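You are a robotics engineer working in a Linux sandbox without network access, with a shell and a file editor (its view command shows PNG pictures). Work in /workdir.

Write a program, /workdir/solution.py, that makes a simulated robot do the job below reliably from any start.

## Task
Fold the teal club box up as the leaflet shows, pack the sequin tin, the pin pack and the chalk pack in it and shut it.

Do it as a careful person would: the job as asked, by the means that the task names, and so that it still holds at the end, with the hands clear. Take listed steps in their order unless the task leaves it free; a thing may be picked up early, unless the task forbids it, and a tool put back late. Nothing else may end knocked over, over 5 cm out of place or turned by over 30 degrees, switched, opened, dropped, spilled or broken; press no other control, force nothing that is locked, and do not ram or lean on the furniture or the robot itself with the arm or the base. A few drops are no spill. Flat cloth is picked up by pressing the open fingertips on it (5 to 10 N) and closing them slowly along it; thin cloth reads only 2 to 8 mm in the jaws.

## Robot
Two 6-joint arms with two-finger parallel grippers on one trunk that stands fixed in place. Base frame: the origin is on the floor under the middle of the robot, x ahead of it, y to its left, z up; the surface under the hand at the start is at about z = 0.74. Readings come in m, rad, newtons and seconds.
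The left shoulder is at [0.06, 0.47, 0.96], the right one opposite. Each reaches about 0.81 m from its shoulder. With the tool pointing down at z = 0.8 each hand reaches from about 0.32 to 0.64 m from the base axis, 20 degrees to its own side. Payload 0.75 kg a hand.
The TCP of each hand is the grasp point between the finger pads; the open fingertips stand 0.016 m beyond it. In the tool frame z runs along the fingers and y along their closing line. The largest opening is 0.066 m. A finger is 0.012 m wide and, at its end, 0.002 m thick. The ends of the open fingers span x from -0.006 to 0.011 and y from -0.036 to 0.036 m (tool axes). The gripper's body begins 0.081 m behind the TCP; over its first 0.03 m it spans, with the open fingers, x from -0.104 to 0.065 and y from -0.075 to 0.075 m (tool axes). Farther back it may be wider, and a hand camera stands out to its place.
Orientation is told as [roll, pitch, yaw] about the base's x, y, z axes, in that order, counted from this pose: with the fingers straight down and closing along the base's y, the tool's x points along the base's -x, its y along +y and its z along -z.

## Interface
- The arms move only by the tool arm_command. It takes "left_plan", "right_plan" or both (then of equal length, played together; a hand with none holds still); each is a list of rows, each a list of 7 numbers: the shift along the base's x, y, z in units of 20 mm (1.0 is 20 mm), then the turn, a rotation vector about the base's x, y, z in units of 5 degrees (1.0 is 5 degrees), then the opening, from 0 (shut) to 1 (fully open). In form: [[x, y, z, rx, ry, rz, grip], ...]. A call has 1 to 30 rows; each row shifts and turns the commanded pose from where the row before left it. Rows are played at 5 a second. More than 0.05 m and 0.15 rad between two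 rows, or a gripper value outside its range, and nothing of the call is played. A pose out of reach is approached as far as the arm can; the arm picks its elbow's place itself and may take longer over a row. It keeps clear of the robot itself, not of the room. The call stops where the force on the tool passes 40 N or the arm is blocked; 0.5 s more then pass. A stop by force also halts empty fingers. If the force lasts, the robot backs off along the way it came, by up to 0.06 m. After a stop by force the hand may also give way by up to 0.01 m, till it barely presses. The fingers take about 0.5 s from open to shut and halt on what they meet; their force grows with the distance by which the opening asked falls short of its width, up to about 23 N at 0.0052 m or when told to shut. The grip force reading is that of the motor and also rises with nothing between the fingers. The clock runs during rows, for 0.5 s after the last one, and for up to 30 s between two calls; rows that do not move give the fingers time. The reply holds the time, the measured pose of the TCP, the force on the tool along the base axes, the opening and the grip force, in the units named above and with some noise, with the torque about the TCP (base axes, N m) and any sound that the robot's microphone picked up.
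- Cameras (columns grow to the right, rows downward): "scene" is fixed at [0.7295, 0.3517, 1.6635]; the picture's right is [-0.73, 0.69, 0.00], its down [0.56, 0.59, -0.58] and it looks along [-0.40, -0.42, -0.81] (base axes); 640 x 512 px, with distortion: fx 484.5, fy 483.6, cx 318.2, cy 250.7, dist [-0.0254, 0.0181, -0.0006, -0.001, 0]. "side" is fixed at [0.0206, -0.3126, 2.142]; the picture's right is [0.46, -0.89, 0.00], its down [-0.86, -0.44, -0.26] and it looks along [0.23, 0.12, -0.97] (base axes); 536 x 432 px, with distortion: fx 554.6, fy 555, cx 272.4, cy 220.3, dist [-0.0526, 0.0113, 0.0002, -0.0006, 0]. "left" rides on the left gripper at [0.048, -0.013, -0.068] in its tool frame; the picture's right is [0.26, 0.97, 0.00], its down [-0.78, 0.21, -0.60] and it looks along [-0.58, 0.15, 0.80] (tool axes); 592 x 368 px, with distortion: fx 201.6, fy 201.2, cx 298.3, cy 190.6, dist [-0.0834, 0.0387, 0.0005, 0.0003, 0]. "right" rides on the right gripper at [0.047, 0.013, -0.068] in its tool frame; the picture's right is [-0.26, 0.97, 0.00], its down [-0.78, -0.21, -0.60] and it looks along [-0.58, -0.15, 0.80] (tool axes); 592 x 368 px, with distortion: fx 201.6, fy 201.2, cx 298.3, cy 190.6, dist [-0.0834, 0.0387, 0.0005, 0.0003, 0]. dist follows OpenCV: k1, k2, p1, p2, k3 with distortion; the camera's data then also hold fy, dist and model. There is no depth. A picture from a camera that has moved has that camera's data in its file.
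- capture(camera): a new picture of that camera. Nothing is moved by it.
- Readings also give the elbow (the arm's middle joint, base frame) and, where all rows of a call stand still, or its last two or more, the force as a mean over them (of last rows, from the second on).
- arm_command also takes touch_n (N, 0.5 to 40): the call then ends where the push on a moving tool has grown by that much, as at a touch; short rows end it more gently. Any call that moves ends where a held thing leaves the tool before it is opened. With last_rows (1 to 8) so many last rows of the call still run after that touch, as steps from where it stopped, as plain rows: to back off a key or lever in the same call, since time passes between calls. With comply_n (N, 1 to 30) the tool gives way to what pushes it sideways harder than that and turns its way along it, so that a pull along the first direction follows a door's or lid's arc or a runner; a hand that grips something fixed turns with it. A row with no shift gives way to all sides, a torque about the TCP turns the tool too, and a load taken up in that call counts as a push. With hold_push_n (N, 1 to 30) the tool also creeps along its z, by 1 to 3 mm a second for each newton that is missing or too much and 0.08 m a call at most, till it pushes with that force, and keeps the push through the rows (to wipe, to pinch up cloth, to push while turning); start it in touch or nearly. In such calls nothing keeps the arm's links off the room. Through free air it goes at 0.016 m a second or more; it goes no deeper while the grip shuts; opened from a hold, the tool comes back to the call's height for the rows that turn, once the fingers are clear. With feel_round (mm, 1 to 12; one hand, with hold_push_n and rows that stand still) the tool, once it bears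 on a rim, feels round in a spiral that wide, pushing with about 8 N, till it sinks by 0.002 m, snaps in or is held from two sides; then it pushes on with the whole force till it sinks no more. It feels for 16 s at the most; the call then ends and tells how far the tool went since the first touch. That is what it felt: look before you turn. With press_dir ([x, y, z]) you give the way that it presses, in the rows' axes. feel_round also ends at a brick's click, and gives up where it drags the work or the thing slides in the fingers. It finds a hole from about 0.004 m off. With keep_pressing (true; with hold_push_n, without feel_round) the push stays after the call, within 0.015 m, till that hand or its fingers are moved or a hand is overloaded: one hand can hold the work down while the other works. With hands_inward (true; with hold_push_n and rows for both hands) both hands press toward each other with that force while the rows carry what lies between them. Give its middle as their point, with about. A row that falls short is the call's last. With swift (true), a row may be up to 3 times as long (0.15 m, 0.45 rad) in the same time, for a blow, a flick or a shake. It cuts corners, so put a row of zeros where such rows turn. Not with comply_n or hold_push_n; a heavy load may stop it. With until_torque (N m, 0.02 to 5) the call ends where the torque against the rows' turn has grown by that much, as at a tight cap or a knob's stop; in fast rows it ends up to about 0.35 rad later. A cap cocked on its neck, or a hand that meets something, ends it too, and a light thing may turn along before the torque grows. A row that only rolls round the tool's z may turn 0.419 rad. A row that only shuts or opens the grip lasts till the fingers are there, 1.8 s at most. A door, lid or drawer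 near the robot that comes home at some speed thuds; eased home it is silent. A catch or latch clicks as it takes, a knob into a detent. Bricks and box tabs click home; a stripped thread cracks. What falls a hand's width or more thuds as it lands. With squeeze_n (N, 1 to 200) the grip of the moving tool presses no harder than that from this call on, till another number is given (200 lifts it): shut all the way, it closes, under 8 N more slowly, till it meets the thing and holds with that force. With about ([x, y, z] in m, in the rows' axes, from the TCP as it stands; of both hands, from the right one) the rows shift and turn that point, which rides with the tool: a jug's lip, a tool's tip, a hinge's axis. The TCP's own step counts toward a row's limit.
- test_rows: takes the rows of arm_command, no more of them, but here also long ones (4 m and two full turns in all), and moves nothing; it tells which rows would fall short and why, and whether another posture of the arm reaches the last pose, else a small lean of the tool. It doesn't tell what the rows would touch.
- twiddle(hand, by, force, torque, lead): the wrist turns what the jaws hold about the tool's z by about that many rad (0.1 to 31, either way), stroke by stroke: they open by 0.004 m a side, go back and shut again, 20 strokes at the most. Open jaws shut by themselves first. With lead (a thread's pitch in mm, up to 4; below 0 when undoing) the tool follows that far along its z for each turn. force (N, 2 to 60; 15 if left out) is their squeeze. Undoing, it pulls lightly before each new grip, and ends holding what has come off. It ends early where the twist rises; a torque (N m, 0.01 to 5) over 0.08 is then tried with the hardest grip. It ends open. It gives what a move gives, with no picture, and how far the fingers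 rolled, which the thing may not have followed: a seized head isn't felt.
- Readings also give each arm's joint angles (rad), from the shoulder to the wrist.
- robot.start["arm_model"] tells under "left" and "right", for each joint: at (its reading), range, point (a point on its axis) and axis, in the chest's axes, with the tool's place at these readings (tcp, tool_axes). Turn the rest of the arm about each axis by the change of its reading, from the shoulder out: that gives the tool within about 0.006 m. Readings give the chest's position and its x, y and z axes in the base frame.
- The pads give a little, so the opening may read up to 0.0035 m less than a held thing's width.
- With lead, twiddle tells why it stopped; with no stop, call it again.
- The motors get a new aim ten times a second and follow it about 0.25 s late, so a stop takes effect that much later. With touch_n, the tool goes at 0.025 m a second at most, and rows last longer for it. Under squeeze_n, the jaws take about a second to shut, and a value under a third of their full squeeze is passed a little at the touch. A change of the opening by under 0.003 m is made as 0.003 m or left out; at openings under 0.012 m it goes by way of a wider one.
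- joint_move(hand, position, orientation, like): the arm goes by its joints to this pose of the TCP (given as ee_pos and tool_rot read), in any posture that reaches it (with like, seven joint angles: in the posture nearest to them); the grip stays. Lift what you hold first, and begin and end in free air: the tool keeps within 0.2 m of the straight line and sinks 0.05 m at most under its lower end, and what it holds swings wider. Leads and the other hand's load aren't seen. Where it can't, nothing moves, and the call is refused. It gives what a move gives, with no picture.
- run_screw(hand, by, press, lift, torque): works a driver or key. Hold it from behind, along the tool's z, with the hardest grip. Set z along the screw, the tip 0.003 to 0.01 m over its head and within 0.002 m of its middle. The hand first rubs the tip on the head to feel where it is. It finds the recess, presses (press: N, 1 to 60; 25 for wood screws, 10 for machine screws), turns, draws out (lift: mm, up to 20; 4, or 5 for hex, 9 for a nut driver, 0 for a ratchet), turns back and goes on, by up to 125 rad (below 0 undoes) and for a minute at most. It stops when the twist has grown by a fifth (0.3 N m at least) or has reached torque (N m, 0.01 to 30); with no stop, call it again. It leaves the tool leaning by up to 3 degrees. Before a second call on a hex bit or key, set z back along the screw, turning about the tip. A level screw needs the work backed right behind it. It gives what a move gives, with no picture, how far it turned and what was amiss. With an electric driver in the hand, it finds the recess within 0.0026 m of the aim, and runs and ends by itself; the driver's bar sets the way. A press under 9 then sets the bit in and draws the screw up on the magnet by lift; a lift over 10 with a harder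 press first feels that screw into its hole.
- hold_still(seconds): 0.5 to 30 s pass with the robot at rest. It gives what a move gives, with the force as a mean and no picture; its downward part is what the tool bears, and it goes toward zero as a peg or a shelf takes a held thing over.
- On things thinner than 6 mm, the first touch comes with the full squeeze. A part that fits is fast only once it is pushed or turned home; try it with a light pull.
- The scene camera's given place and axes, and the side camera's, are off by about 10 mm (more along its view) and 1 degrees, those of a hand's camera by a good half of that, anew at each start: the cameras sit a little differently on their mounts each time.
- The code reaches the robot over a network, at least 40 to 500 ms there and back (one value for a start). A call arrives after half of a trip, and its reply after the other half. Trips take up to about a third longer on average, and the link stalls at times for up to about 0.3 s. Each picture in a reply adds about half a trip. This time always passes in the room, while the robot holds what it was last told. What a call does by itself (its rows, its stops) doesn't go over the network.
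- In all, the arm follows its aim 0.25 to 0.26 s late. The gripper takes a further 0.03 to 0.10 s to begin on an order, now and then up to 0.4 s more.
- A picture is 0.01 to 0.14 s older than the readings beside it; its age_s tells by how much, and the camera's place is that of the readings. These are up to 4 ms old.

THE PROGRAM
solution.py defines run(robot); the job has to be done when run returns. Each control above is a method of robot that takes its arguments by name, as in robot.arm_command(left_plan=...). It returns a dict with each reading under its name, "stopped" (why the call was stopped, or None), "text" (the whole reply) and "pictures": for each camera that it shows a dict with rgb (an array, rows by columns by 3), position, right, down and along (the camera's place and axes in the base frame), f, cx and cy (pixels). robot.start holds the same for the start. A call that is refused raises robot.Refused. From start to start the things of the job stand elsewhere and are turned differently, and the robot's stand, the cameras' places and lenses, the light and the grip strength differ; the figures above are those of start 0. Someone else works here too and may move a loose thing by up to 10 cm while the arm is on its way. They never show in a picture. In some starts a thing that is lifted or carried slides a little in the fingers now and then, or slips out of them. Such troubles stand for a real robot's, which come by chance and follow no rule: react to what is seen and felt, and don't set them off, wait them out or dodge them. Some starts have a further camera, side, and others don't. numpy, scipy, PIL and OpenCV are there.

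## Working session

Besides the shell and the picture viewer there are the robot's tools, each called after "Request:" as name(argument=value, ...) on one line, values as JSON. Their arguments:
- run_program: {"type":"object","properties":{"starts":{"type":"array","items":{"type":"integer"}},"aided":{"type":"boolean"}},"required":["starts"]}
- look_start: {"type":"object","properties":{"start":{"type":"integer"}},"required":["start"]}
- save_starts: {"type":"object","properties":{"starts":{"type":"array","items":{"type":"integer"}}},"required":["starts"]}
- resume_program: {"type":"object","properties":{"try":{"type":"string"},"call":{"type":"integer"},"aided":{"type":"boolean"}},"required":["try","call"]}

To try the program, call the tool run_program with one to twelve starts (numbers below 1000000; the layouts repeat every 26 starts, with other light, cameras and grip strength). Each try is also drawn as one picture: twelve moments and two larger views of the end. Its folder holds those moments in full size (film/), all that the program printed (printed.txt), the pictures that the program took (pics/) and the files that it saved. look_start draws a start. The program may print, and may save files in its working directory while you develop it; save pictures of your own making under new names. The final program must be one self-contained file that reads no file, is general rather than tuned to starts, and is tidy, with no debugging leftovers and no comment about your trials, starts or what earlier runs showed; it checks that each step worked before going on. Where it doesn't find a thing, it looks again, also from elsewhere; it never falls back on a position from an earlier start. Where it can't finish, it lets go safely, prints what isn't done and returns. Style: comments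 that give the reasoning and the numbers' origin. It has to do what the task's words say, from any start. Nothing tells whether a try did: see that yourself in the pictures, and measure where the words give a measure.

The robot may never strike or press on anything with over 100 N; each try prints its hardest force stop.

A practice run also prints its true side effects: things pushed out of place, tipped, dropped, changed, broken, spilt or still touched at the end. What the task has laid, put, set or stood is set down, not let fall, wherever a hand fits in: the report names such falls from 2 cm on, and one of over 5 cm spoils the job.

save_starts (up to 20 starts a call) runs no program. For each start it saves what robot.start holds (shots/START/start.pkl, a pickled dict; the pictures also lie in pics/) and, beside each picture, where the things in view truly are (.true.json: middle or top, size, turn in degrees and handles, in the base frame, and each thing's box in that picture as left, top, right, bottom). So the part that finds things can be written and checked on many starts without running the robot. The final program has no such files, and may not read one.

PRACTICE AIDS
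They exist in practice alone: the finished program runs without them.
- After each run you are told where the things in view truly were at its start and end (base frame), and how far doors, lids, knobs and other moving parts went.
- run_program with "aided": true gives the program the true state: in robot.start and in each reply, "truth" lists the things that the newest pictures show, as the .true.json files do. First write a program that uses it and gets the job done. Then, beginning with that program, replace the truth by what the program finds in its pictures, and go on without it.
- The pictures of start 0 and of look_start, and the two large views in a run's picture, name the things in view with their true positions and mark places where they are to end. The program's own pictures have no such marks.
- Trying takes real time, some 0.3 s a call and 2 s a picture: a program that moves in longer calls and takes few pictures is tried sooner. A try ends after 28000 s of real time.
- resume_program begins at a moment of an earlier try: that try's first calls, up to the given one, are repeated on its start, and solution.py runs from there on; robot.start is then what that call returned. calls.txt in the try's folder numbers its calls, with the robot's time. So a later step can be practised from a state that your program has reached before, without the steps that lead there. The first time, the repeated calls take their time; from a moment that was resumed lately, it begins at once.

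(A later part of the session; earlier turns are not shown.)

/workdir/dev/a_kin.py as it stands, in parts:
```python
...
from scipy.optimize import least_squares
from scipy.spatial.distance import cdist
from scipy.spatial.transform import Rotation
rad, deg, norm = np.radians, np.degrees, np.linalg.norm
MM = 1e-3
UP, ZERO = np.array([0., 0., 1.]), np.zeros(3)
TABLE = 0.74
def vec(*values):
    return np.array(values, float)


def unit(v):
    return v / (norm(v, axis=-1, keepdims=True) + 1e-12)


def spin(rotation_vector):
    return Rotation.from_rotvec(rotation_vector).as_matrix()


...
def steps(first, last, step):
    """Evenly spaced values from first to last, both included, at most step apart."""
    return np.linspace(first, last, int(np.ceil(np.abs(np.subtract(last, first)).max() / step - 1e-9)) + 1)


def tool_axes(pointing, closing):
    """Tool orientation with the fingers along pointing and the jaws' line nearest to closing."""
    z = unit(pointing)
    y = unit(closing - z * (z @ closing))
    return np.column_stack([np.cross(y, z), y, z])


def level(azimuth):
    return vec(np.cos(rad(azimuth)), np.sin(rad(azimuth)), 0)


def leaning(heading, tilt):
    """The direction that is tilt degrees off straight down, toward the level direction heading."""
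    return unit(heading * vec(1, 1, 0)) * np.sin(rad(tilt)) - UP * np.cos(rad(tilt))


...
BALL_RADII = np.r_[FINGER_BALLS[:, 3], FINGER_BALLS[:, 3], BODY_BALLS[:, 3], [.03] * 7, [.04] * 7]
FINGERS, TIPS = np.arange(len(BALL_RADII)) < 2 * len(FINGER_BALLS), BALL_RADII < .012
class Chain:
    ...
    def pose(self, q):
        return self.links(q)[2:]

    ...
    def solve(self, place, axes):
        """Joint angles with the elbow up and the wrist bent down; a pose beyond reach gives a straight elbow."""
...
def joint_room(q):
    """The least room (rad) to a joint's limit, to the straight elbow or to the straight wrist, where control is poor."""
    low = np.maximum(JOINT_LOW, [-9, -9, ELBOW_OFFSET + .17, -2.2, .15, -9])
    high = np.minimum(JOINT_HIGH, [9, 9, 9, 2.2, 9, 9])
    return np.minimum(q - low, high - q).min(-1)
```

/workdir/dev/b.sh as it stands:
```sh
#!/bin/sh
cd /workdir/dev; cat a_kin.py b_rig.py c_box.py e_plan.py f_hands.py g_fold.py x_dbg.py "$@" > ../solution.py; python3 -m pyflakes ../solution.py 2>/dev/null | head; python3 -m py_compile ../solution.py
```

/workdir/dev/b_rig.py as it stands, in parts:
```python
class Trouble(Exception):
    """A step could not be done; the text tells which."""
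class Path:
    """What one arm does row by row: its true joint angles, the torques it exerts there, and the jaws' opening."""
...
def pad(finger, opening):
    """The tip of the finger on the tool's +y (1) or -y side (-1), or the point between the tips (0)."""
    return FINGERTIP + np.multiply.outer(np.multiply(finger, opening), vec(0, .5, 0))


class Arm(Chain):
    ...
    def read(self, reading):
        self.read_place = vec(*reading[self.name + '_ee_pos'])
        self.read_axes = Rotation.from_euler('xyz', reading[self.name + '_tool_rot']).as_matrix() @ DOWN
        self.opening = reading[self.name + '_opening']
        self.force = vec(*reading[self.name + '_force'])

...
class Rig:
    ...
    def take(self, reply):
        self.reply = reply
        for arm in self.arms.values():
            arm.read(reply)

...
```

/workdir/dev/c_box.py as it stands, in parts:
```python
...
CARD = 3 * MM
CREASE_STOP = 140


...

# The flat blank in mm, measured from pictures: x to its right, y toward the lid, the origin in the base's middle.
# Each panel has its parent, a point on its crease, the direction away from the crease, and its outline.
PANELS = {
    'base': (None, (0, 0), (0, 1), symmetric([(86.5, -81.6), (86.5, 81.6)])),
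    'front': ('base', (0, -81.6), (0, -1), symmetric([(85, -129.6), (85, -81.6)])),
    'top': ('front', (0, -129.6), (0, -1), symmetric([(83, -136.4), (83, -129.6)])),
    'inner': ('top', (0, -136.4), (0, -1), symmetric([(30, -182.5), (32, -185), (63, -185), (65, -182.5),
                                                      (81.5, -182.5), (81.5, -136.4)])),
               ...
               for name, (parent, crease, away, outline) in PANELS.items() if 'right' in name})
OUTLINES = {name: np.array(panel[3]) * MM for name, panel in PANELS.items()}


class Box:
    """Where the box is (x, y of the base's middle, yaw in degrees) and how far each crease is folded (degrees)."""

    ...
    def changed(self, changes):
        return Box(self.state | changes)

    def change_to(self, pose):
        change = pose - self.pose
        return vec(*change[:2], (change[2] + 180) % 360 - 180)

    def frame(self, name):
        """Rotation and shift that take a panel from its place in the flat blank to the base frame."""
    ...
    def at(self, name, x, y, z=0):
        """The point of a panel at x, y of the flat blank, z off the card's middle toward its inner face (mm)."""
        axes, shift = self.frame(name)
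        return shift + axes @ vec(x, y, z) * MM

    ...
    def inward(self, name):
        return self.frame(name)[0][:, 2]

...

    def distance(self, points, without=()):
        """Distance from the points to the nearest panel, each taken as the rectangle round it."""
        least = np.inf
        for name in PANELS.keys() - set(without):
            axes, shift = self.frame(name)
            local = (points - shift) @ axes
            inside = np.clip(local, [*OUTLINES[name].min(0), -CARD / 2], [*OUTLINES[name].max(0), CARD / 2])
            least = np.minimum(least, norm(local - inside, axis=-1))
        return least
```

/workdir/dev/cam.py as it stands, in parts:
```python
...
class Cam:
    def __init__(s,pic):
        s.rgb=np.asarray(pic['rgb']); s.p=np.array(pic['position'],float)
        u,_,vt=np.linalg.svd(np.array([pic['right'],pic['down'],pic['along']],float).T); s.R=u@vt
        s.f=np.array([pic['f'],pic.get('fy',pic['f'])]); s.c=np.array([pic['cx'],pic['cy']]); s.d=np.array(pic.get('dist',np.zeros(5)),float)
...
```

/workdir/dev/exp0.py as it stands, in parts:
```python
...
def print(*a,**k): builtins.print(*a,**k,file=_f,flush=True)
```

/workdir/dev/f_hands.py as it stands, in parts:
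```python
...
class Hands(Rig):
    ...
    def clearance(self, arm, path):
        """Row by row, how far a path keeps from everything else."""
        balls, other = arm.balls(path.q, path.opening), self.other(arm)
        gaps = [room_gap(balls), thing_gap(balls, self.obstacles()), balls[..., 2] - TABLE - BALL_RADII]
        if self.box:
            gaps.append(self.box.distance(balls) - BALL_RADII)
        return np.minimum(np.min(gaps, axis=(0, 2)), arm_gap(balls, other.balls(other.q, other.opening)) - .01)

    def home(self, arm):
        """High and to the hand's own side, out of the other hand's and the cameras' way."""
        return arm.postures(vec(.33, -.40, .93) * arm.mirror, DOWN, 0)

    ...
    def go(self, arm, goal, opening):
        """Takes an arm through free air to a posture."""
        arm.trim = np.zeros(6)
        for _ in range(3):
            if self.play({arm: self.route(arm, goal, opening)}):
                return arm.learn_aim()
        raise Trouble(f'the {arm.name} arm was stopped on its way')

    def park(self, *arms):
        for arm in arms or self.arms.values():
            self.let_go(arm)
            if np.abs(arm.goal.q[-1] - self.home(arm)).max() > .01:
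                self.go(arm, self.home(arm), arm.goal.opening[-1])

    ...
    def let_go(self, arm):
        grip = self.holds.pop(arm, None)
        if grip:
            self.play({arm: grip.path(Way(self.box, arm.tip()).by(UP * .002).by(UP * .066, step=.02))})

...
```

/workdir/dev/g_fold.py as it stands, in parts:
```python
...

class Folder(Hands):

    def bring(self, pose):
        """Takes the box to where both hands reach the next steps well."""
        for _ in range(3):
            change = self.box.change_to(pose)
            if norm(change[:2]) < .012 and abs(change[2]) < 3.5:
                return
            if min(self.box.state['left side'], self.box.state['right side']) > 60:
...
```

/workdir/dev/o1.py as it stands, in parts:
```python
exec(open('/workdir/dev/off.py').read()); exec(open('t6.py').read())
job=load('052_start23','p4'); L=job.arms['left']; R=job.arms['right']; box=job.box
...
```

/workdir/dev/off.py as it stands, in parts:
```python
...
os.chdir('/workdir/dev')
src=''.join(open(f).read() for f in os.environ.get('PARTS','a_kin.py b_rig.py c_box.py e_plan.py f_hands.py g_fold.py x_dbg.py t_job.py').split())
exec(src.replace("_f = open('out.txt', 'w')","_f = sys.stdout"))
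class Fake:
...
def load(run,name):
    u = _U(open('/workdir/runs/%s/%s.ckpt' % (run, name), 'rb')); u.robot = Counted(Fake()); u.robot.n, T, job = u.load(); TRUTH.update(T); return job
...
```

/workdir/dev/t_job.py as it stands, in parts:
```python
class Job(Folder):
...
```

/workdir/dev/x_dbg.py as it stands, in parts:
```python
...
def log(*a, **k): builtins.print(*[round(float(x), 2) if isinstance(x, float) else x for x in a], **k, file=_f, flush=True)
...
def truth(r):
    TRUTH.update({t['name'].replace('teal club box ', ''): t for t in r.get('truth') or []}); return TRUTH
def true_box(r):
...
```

View /tmp/m.jpg

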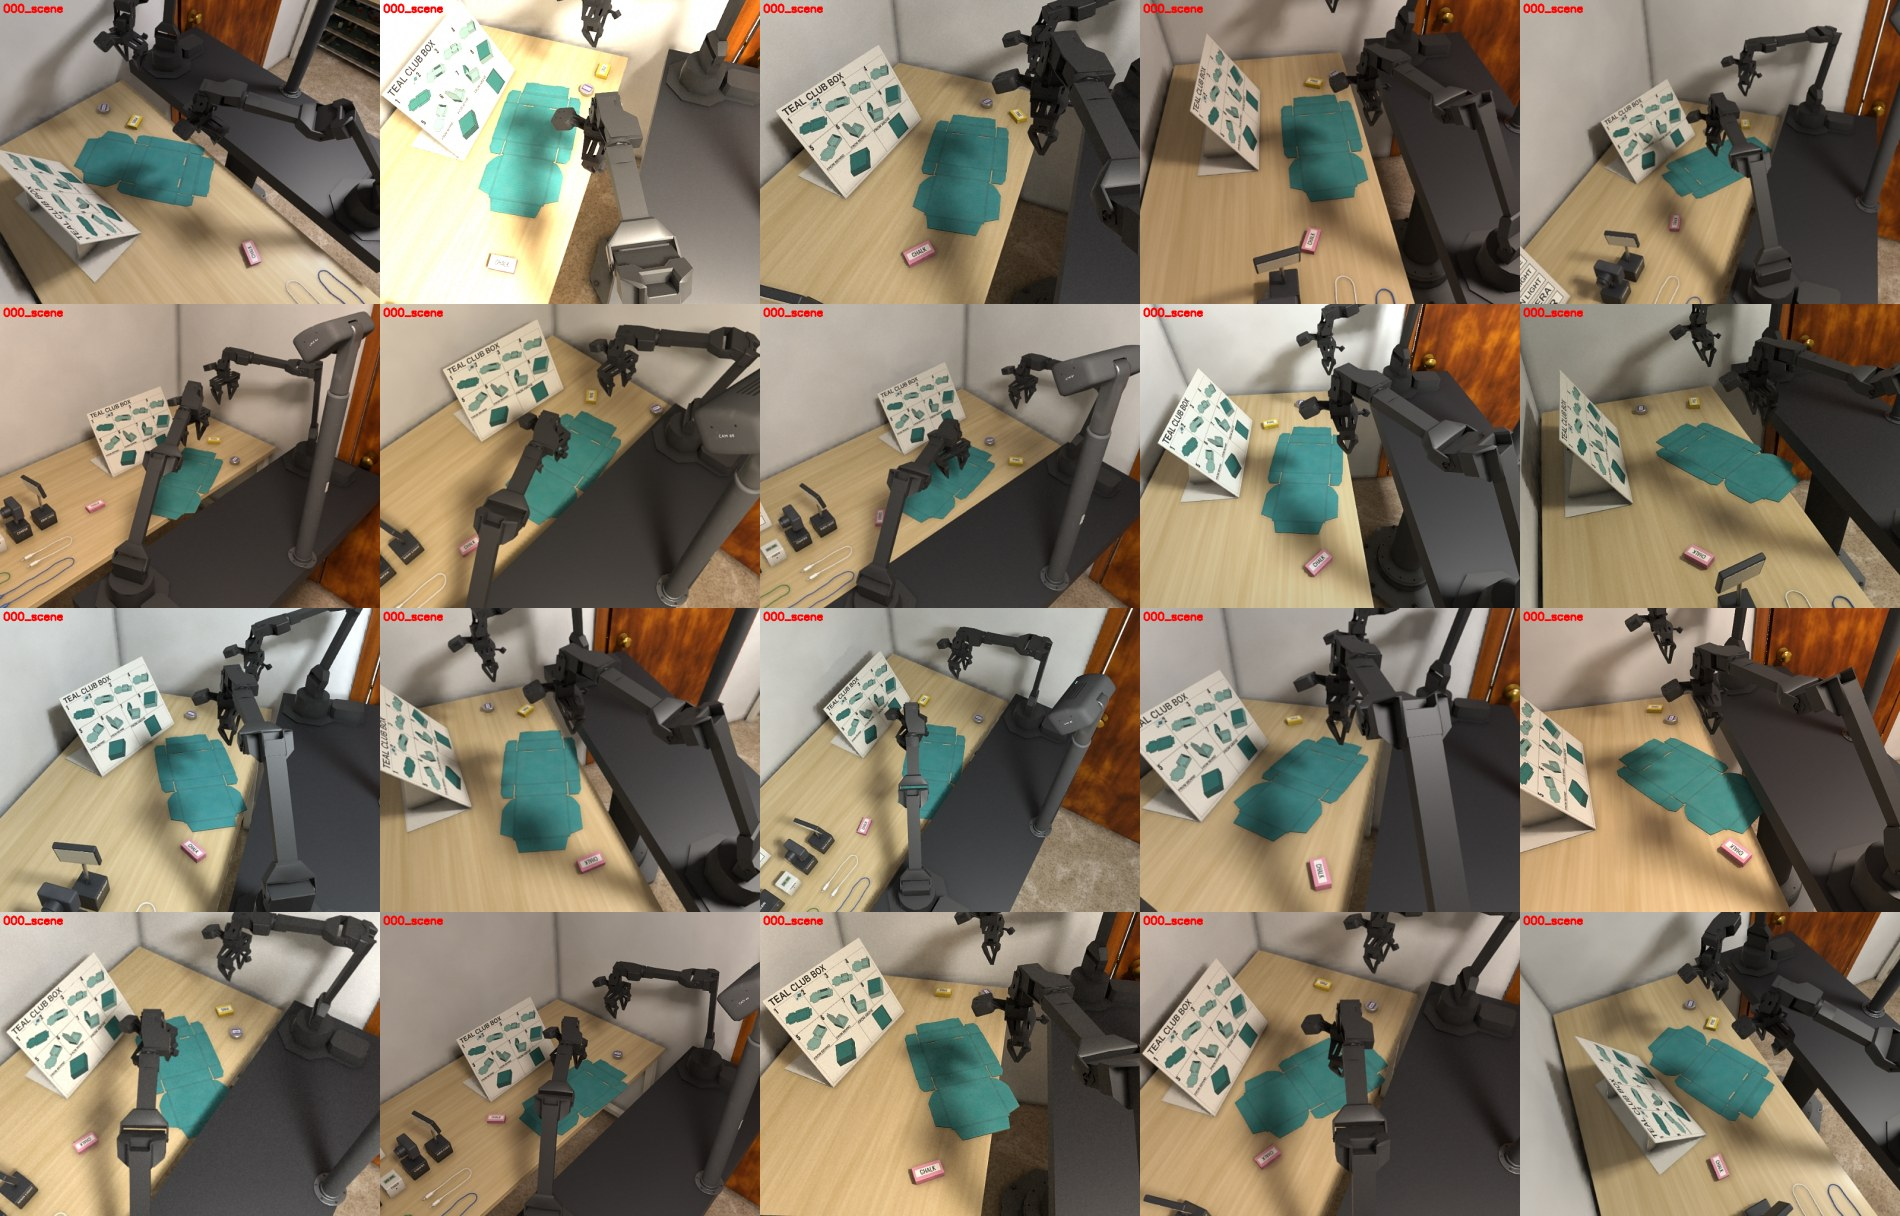

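```bash
cd /workdir/dev
cat > d_see.py <<'E'


# ---------------------------------------------------------------- seeing

# Pictures are laid flat on a map of the table top: rows along x, columns along y.
CELL, MAP_CORNER, MAP_SHAPE = .002, vec(.05, -.76), (400, 700)
MAP_POINTS = np.dstack([np.moveaxis(np.indices(MAP_SHAPE), 0, -1) * CELL + MAP_CORNER, np.full(MAP_SHAPE, TABLE)])
TEAL = .15      # (green - red) / (green + red) is about 0.4 on the card, lit or shaded, and below 0 on the wood


class View:
    """A picture and where it was taken from."""

    def __init__(self, picture, arms, carrier=None):
        self.rgb = cv2.GaussianBlur(np.float32(picture['rgb']), (0, 0), .6)
        self.focus, self.centre = vec(picture['f'], picture.get('fy', picture['f'])), vec(picture['cx'], picture['cy'])
        self.lens = vec(*picture.get('dist', [0] * 5))
        left, _, right = np.linalg.svd(np.column_stack([picture['right'], picture['down'], picture['along']]))
        self.place, self.axes, self.carrier = vec(*picture['position']), left @ right, carrier
        if carrier:
            self.reading = carrier.q - carrier.zero
            self.on_tool = (self.place - carrier.read_place) @ carrier.read_axes, carrier.read_axes.T @ self.axes
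            self.correct(carrier.zero, carrier.mount)
        red, green, blue = np.moveaxis(self.rgb, -1, 0)
        self.teal = (green - red) / (green + red + 20)
        self.free = self.past(arms)
        # 1 on the card, -1 on wood (yellowish, or burnt out), and 0 on whatever else may be hiding the card.
        wood = ((red - blue) / (red + blue + 20) > .13) | (red > 200)
        self.evidence = np.float32(np.where(self.teal > TEAL, 1, -1. * wood * self.free))

    def correct(self, zero, mount):
        """Places a hand's camera by these errors of the joint readings and of its mount."""
        place, axes = self.carrier.pose(self.reading + zero)
        self.place, self.axes = place + axes @ (self.on_tool[0] + mount[:3]), axes @ spin(mount[3:]) @ self.on_tool[1]

    def pixels(self, points):
        """Column and row of the points; what is behind the camera or far outside its view lands off the picture."""
        local = (points - self.place) @ self.axes
        x, y = np.moveaxis(local[..., :2] / np.maximum(local[..., 2:], 1e-6), -1, 0)
        k1, k2, p1, p2, k3 = self.lens
        r2 = np.minimum(x * x + y * y, 2 * np.sum((self.centre / self.focus) ** 2))
        scale = 1 + r2 * (k1 + r2 * (k2 + r2 * k3)) + 2 * np.clip(p1 * y + p2 * x, -.01, .01)
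        return np.clip(np.stack([x * scale + p2 * r2, y * scale + p1 * r2], -1) * self.focus + self.centre, -9e3, 9e3)

    def past(self, arms):
        """Which pixels look past the arms. The balls are widened, since they don't cover every corner."""
        height, width = self.teal.shape
        grid = np.float32(np.indices((height // 4, width // 4))[::-1].reshape(2, -1).T * 4 + 1.5)
        matrix = np.r_[np.c_[np.diag(self.focus), self.centre], [[0, 0, 1]]]
        rays = unit(np.c_[cv2.undistortPoints(grid[:, None], matrix, self.lens)[:, 0], np.ones(len(grid))]) @ self.axes.T
        hidden = np.zeros(len(grid), bool)
        for arm in arms:
            own = arm is self.carrier
            balls, radii = arm.balls(arm.q, arm.opening) - self.place, BALL_RADII + (.003 if own else .02)
            counts = FINGERS if own else norm(balls, axis=1) > radii
            hidden |= (rays @ balls[counts].T > np.sqrt(np.maximum(np.sum(balls ** 2, 1) - radii ** 2, 0))[counts]).any(1)
        return cv2.resize(np.uint8(~hidden).reshape(height // 4, -1), (width, height), interpolation=cv2.INTER_NEAREST)

    def laid_flat(self, layer, height=0.):
        return cv2.remap(np.float32(layer), np.float32(self.pixels(MAP_POINTS + UP * height)), None, cv2.INTER_LINEAR)

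    def shadow(self, solids, shrink=1):
        """The part of the map that the solids (each a set of corners) cover as seen from here."""
        cover = np.zeros(np.array(MAP_SHAPE) // shrink, np.uint8)
        for corners in solids:
            rays = corners - self.place
            spots = self.place[:2] + rays[:, :2] * (self.place[2] - TABLE) / np.maximum(-rays[:, 2:], .02)
            cells = ((spots - MAP_CORNER) / CELL - (shrink - 1) / 2) / shrink
            cv2.fillConvexPoly(cover, cv2.convexHull(np.int32(cells[:, ::-1] * 16)), 1, shift=4)
        return cover


def locate(views, box, yaws):
    """The box turned to one of the yaws and shifted to where its outline best covers the teal in the pictures."""
    shrink, reach, best = 3, 50, (-np.inf, box)
    maps = [np.pad(cv2.blur(view.laid_flat(view.evidence), (3, 3))[1::shrink, 1::shrink], reach) for view in views]
    for yaw in yaws:
        turned = box.changed({'yaw': yaw})
        fits = sum(cv2.matchTemplate(flat, np.float32(view.shadow(turned.solids(), shrink)), cv2.TM_CCORR)
                   for view, flat in zip(views, maps))
        if fits.max() > best[0]:
            x, y = box.pose[:2] + (np.array(np.unravel_index(fits.argmax(), fits.shape)) - reach) * CELL * shrink
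            best = fits.max(), turned.changed({'x': x, 'y': y})
    return best[1]


def rim_samples():
    """For each panel, points every 5 mm round its rim: place, outward direction, and whether the rim is cut there."""
    samples = {}
    for name, outline in OUTLINES.items():
        rows = []
        creases = [panel[1:3] for other, panel in PANELS.items() if name in (other, panel[0]) and other != 'base']
        for first, last in zip(outline, np.roll(outline, -1, 0)):
            count = int(norm(last - first) / .005)
            for share in (np.arange(count) + .5) / count:
                point, along = first + (last - first) * share, unit(last - first)
                cut = all(abs((point / MM - spot) @ away) > 3 for spot, away in creases)
                rows.append([*point, 0, along[1], -along[0], 0, cut])
        samples[name] = np.array(rows)
    return samples


RIMS = rim_samples()


class Edges:
    """Points on the box's rims that a view shows, each with the direction across the rim in the picture.
    Those of the outline have the table behind them; the others are cut rims in front of another panel."""

    def __init__(self, view, box, names=PANELS):
        self.view, parts = view, []
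        for name in names:
            axes, shift = box.frame(name)
            points, out = RIMS[name][:, :3], RIMS[name][:, 3:6]
            across = unit(np.cross(np.cross(out, UP), points - (view.place - shift) @ axes))
            across *= np.where(np.sum(across * out, 1) > 0, 1, -1)[:, None]
            points = points + UP * np.sign(across[:, 2:]) * CARD / 2
            parts.append((np.full(len(points), name), points, points @ axes.T + shift, across @ axes.T, RIMS[name][:, 6] > 0))
        self.names, self.local, points, across, cut = map(np.concatenate, zip(*parts))
        near, far = (box.depth(view.place, points + across * gap) for gap in (.6 * MM, 5 * MM))
        self.outline = np.isinf(near) & np.isinf(far)
        self.pixels = view.pixels(points)
        self.across = unit(view.pixels(points + across * MM) - self.pixels)
        free = map_coordinates(view.free, self.pixels.T[::-1], order=0) > 0
        self.keep(free & (self.outline | cut & (np.minimum(near, far) > 1.02)))

    def keep(self, which):
        for field in 'names', 'local', 'outline', 'pixels', 'across':
            setattr(self, field, getattr(self, field)[which])

    def profiles(self, layer, offsets):
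        spots = self.pixels[:, None] + self.across[:, None] * offsets[:, None]
        return map_coordinates(layer, np.moveaxis(spots, -1, 0)[::-1], order=1, cval=np.nan)

    def snap(self, reach):
        """Moves each point onto the picture's edge within so many pixels and drops those that find none. The outline is
        where teal gives way to something redder; another rim is a step in the card's brightness."""
        offsets = np.arange(-reach - 2, reach + 2.1, .5)
        teal, red, green = (self.profiles(layer, offsets) for layer in (self.view.teal, *self.view.rgb.T[:2].swapaxes(1, 2)))
        inside, outside = teal[:, :-8] > TEAL, teal[:, 8:] > TEAL
        layer = np.where(self.outline[:, None], red, green)
        step = (layer[:, 6:-2] - layer[:, 2:-6]) / (layer.max(1, keepdims=True) + 20)
        strength = np.where(self.outline[:, None], step * inside * (teal[:, 8:] < 0), np.abs(step) * inside * outside)
        strength = np.nan_to_num(strength) * np.exp(-.5 * (offsets[4:-4] / reach) ** 2)
        first = strength.argmax(1)
        slopes = np.diff(np.take_along_axis(np.nan_to_num(layer), first[:, None] + np.arange(1, 8), 1)) ** 2 + 1e-9
        self.pixels = self.pixels + self.across * (offsets[first] + slopes @ np.arange(.75, 3.5, .5) / slopes.sum(1))[:, None]
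        self.sought = self.outline.sum()
        self.keep(strength.max(1) > np.where(self.outline, .12, .08))
        return self

    def misses(self, box):
        points = np.empty_like(self.local)
        for name in set(self.names):
            axes, shift = box.frame(name)
            points[self.names == name] = self.local[self.names == name] @ axes.T + shift
        return np.sum((self.view.pixels(points) - self.pixels) * self.across, 1) * np.where(self.outline, 1, .5)


def adjusted(misses, first, doubt, tolerance, usual=None):
    """The values that best do away with the misses (pixels), none too far from the usual by the measure of its doubt.
    A miss of more than the tolerance counts less and less."""
    usual, values = first if usual is None else usual, np.array(first, float)
    for _ in range(4):
        miss = misses(values)
        slopes = np.column_stack([(misses(values + nudge) - miss) * 1e3 for nudge in np.diag(doubt) * 1e-3])
        # Neighbouring points share their errors, so each counts as if it were good to 1.5 pixels only.
        weighted = slopes.T / (1 + (miss / tolerance) ** 2) / 1.5 ** 2
        values -= doubt * np.linalg.solve(weighted @ slopes + np.eye(len(doubt)), weighted @ miss + (values - usual) / doubt)
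    return values


# The readings' errors (standard deviations): the six joints, then the place and the turn of the hand's camera.
ARM_DOUBT = np.r_[rad([.9, .4, .4, 2.6, 2, 2.6]), [.004] * 3, [rad(.5)] * 3]
POSE, POSE_DOUBT = ('x', 'y', 'yaw'), vec(.03, .03, 8)


def calibrate(views, box):
    """Finds both arms' errors and the flat blank's pose from many pictures of its outline."""
    arms, matches = list({view.carrier: 0 for view in views}), []

    def misses(values, matches):
        blank = box.changed(dict(zip(POSE, values)))
        for edges in matches:
            edges.view.correct(*values[3:].reshape(-1, 2, 6)[arms.index(edges.view.carrier)])
        return np.concatenate([edges.misses(blank) for edges in matches])

    usual, doubt = np.r_[box.pose, np.zeros(12 * len(arms))], np.r_[POSE_DOUBT, np.tile(ARM_DOUBT, len(arms))]
    for view in views:
        # Each picture is first matched on its own, so that no wrong match can lead the others astray.
        values = np.r_[locate([view], box, box.pose[2] + steps(-12, 12, 3)).pose, usual[3:]]
        for reach in 16, 10, 6, 3:
            edges = Edges(view, box.changed(dict(zip(POSE, values)))).snap(reach)
            values = adjusted(lambda values: misses(values, [edges]), values, doubt, reach / 4, usual)
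        close = np.sum(np.abs(misses(values, [edges])) < .7)
        log('view', view.carrier.name, edges.sought, len(edges.names), close)
        if close > max(40, edges.sought * .5):
            matches.append(edges)
    values = usual
    for tolerance in 8, 2:
        values = adjusted(lambda values: misses(values, matches), values, doubt, tolerance, usual)
    for reach in 4, 2.5:
        for view in views:
            view.correct(*values[3:].reshape(-1, 2, 6)[arms.index(view.carrier)])
        matches = [Edges(view, box.changed(dict(zip(POSE, values)))).snap(reach) for view in views]
        values = adjusted(lambda values: misses(values, matches), values, doubt, reach / 4, usual)
    good = [edges.view.carrier for edges in matches if np.sum(np.abs(misses(values, [edges])) < 1) > max(40, edges.sought * .5)]
    log('calibrated', [(e.sought, int(np.sum(np.abs(misses(values, [e])) < 1))) for e in matches], np.median(np.abs(misses(values, matches))))
    if min(map(good.count, arms)) < 5:
        return None
    for arm, (zero, mount) in zip(arms, values[3:].reshape(-1, 2, 6)):
        arm.goal, arm.zero, arm.mount = Path(arm.goal.q + zero - arm.zero, arm.goal.opening), zero, mount
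    return box.changed(dict(zip(POSE, values)))
E
python3 - <<'E'
s=open('c_box.py').read()
s=s.replace("CREASE_STOP = 140\n","")
s=s.replace('''    def distance(self''','''    def solids(self):
        return [np.r_[self.corners(name) + self.inward(name) * CARD / 2, self.corners(name) - self.inward(name) * CARD / 2]
                for name in PANELS]

    def depth(self, eye, points):
        """Where the rays from the eye first meet the card, as a share of their way to the points."""
        least = np.full(len(points), np.inf)
        for name, (normals, limits) in HULLS.items():
            axes, shift = self.frame(name)
            start, rays = (eye - shift) @ axes, (points - eye) @ axes
            for face in CARD / 2, -CARD / 2:
                share = (face - start[2]) / (rays[:, 2] + 1e-12)
                inside = ((start[:2] + rays[:, :2] * share[:, None]) @ normals.T < limits).all(1)
                least = np.where(inside & (share > 0), np.minimum(least, share), least)
        return least

    def distance(self''')
s=s.replace('''for name, panel in PANELS.items()}


class Box''','''for name, panel in PANELS.items()}
HULLS = {name: (sides[:, :2], -sides[:, 2]) for name, outline in OUTLINES.items() for sides in [ConvexHull(outline).equations]}


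class Box''')
open('c_box.py','w').write(s)
s=open('a_kin.py').read()
s=s.replace("from scipy.spatial.distance","from scipy.spatial import ConvexHull\nfrom scipy.spatial.distance")
open('a_kin.py','w').write(s)
E
cat > f_watch.py <<'E'


# ---------------------------------------------------------------- looking

CAMERA = vec(.048, 0, -.068)        # about where a hand's camera sits on the tool
SIGHT = unit(vec(-.3, 0, 1))        # the middle of what it sees beyond the fingertips


class Watcher(Hands):

    def view(self, camera):
        reply = self.robot.capture(camera=camera)
        self.take(reply)
        keep(self, reply, camera)
        return View(reply['pictures'][camera], self.arms.values(), self.arms.get(camera))

    def fixed_views(self):
        return [self.view(camera) for camera in ('scene', 'side') if camera in self.robot.start['pictures']]

    def view_from(self, arm, posture):
        self.let_go(arm)
        self.go(arm, posture, 0.)
        return self.view(arm.name)

    def lookouts(self, arm, targets, count):
        """Postures from which the hand's camera sees one of the targets, as unlike each other as can be."""
        sight = tool_axes(SIGHT, vec(0, 1, 0))
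        poses = [(target - line * .29, tool_axes(line, level(roll)) @ sight.T) for target in targets
                 for line in [-UP] + [leaning(level(heading), 28) for heading in range(0, 360, 45)] for roll in range(0, 360, 30)]
        places, axes = map(np.array, zip(*poses))
        q = arm.solve(places - axes @ CAMERA, axes)
        q = q[(joint_room(q) > .3) & (np.abs(q[:, 3]) < 1.2) & (np.abs(q[:, 5]) < 2.2)]
        q = q[self.clearance(arm, Path(q, 0.)) > .06]
        chosen = [self.home(arm)]
        for _ in range(min(count, len(q))):
            chosen.append(q[cdist(q * vec(2, 2, 2, 1, 1.5, .6), chosen * vec(2, 2, 2, 1, 1.5, .6)).min(1).argmax()])
        return sorted(chosen[1:], key=lambda posture: posture[5])

    def survey(self):
        """Finds the flat blank, roughly with the fixed cameras, and then calibrates both arms on it."""
        for _ in range(3):
            self.park()
            blank = Box({'x': .42, 'y': -.05, 'yaw': 0})
            blank = locate(self.fixed_views(), blank, range(-180, 180, 5))
            log('rough', blank.pose * [1e3, 1e3, 1])
            views = []
            for arm in self.arms.values():
                targets = [blank.at('base', 0, y) for y in (-70, 60, 190)]
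                views += [self.view_from(arm, posture) for posture in self.lookouts(arm, targets, 8)]
                self.park(arm)
            self.box = calibrate(views, blank)
            if self.box:
                return
        raise Trouble('the flat box was not found')
E
cat >> x_dbg.py <<'E'
def keep(job, reply, camera):
    truth(reply)
    with open('views.pkl', 'ab') as f: pickle.dump(dict(camera=camera, n=getattr(job.robot, 'n', 0), reply={k: v for k, v in reply.items() if k != 'text'}, cal={n: (a.zero, a.mount) for n, a in job.arms.items()}, box=job.box and job.box.state), f)
E
sed -i 's/class Folder(Hands)/class Folder(Watcher)/' g_fold.py
sed -i 's/c_box.py e_plan.py f_hands.py g_fold.py/c_box.py d_see.py e_plan.py f_hands.py f_watch.py g_fold.py/' b.sh off.py
cat > /tmp/t.py <<'E'
exec(open('/workdir/dev/off.py').read())
import json
for n in range(26):
    r=Fake(n); job=Job(r); V=[View(r.start['pictures'][c],job.arms.values()) for c in ('scene',)]
    t=time.time(); b=locate(V,Box({'x':.42,'y':-.05,'yaw':0}),range(-180,180,5))
    d=json.load(open(f'/workdir/shots/{n}/pics/000_side.true.json')); T={t['name']:t for t in (d if isinstance(d,list) else d['things'])}['teal club box']
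    print(n,b.change_to(vec(*T['centre'][:2],T['yaw']))*[1e3,1e3,1],round(time.time()-t,1),end=' | ')
for arm in job.arms.values():
    arm.read(r.start)
    print(deg(np.array(job.lookouts(arm,[b.at('base',0,y) for y in (-70,60,190)],8))))
E
python3 /tmp/t.py
```

```text
0 [-13.  16.   0.] 0.2 | 1 [-8. -4. -1.] 0.2 | 2 [-19.  13.   2.] 0.2 | 3 [15. 12.  0.] 0.2 | 4 [ 9. -8. -2.] 0.2 | 5 [ 28. -60.   1.] 0.2 | 6 [-18. -30.  -1.] 0.2 | 7 [13.  3. -2.] 0.2 | 8 [  4. -13.   3.] 0.2 | 9 [10.  5.  1.] 0.2 | 10 [-17.  20.  -3.] 0.2 | 11 [-13.  17.  -2.] 0.2 | 12 [-35.   8.  -2.] 0.2 | 13 [ 19. -20.   0.] 0.2 | 14 [ 4. 26.  0.] 0.2 | 15 [-8.  5.  1.] 0.2 | 16 [29. 20.  1.] 0.2 | 17 [-8. -3. -2.] 0.2 | 18 [ 12. -13.   1.] 0.2 | 19 [ 14. -11.  -2.] 0.2 | 20 [ -8. -10.  -1.] 0.2 | 21 [12.  8.  2.] 0.2 | 22 [30.  9.  0.] 0.2 | 23 [  8. -13.  -1.] 0.2 | 24 [ 4.  5. -1.] 0.2 | 25 [2. 1. 2.] 0.2 | [[  37.7   19.6   90.7    7.7   47.5 -109.7]
 [  76.4   48.9   51.6  -45.6   73.1  -92.2]
 [  69.7   25.5   94.   -52.9   55.8  -80.9]
 [  32.9   41.    51.9   15.    86.5  -32.8]
 [  54.1   34.    63.5   -9.4   76.    55.8]
 [  23.2   19.9  102.4   54.4   44.5  106.1]
 [  52.2   19.6   90.7   -7.7   47.5  109.7]
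 [  47.8   47.    55.2   38.9   48.7  119.1]]
[[  22.9   32.5   66.3    9.4   89.3 -100.5]
 [  62.9   -4.6  137.   -65.2   36.7  -95.1]
 [  22.3   11.9   98.5   11.5   65.6  -72.1]
 [  33.5   13.5  102.1   27.5   48.3   42.1]
 [  31.1   50.7   44.7   39.6   80.2   55.2]
 [  41.4   -4.6  123.7   -2.3   37.9   96.3]
 [   7.6   27.2   85.1   36.6   77.6  118.4]
 [   7.1    1.3  126.4   52.8   44.1  120.8]]
```

```bash
cd /workdir; ls; ls dev; wc dev/*.py; cat dev/b.sh
```

```text
__pycache__
dev
pics
runs
shots
solution.py
start0
a_kin.py
arms0.py
b.sh
b_rig.py
box0.py
c_box.py
cal1.py
cal2.py
cam.py
d_see.py
e_plan.py
exp0.py
f_hands.py
f_watch.py
g_fold.py
grip1.py
k1.py
kin.py
lag1.py
lag2.py
lag3.py
lay.py
mont.py
o1.py
o_ear.py
o_map.py
o_map2.py
o_map3.py
o_rec.py
o_stiff.py
off.py
old
out.txt
outl.py
outl_lib.py
t5.py
t6.py
t6_shut.py
t6_tuck.py
t7.py
t_job.py
util.py
x_dbg.py
   162   1119   7586 dev/a_kin.py
    35    139   1893 dev/arms0.py
   157    921   7866 dev/b_rig.py
    19     48   1541 dev/box0.py
   108    669   5283 dev/c_box.py
    20     56   1117 dev/cal1.py
    38    120   2010 dev/cal2.py
    16     35    969 dev/cam.py
   213   1586  12584 dev/d_see.py
   153    953   7794 dev/e_plan.py
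    23     89   1443 dev/exp0.py
   170    968   8468 dev/f_hands.py
    54    286   2495 dev/f_watch.py
   284   2045  15770 dev/g_fold.py
    20     82   1545 dev/grip1.py
    15     57    663 dev/k1.py
    36    115   1941 dev/kin.py
    10     33    432 dev/lag1.py
    19     59   1010 dev/lag2.py
    13     39    538 dev/lag3.py
    11     40    719 dev/lay.py
    15     50    751 dev/mont.py
     5     21    387 dev/o1.py
    18    107   1168 dev/o_ear.py
    15     92   1027 dev/o_map.py
    20    100   1256 dev/o_map2.py
    11     67    640 dev/o_map3.py
    11     22    493 dev/o_rec.py
    16     57    926 dev/o_stiff.py
    18     86   1343 dev/off.py
    55    168   3171 dev/outl.py
    40    114   2437 dev/outl_lib.py
     4      7    108 dev/t5.py
    47    148   3608 dev/t6.py
    66    217   4776 dev/t6_shut.py
    47    148   3608 dev/t6_tuck.py
    20     65   1587 dev/t7.py
    12     81    734 dev/t_job.py
    11     41    532 dev/util.py
    53    538   4149 dev/x_dbg.py
  2060  11588 116368 total
#!/bin/sh
cd /workdir/dev; cat a_kin.py b_rig.py c_box.py d_see.py e_plan.py f_hands.py f_watch.py g_fold.py x_dbg.py "$@" > ../solution.py; python3 -m pyflakes ../solution.py 2>/dev/null | head; python3 -m py_compile ../solution.py
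```

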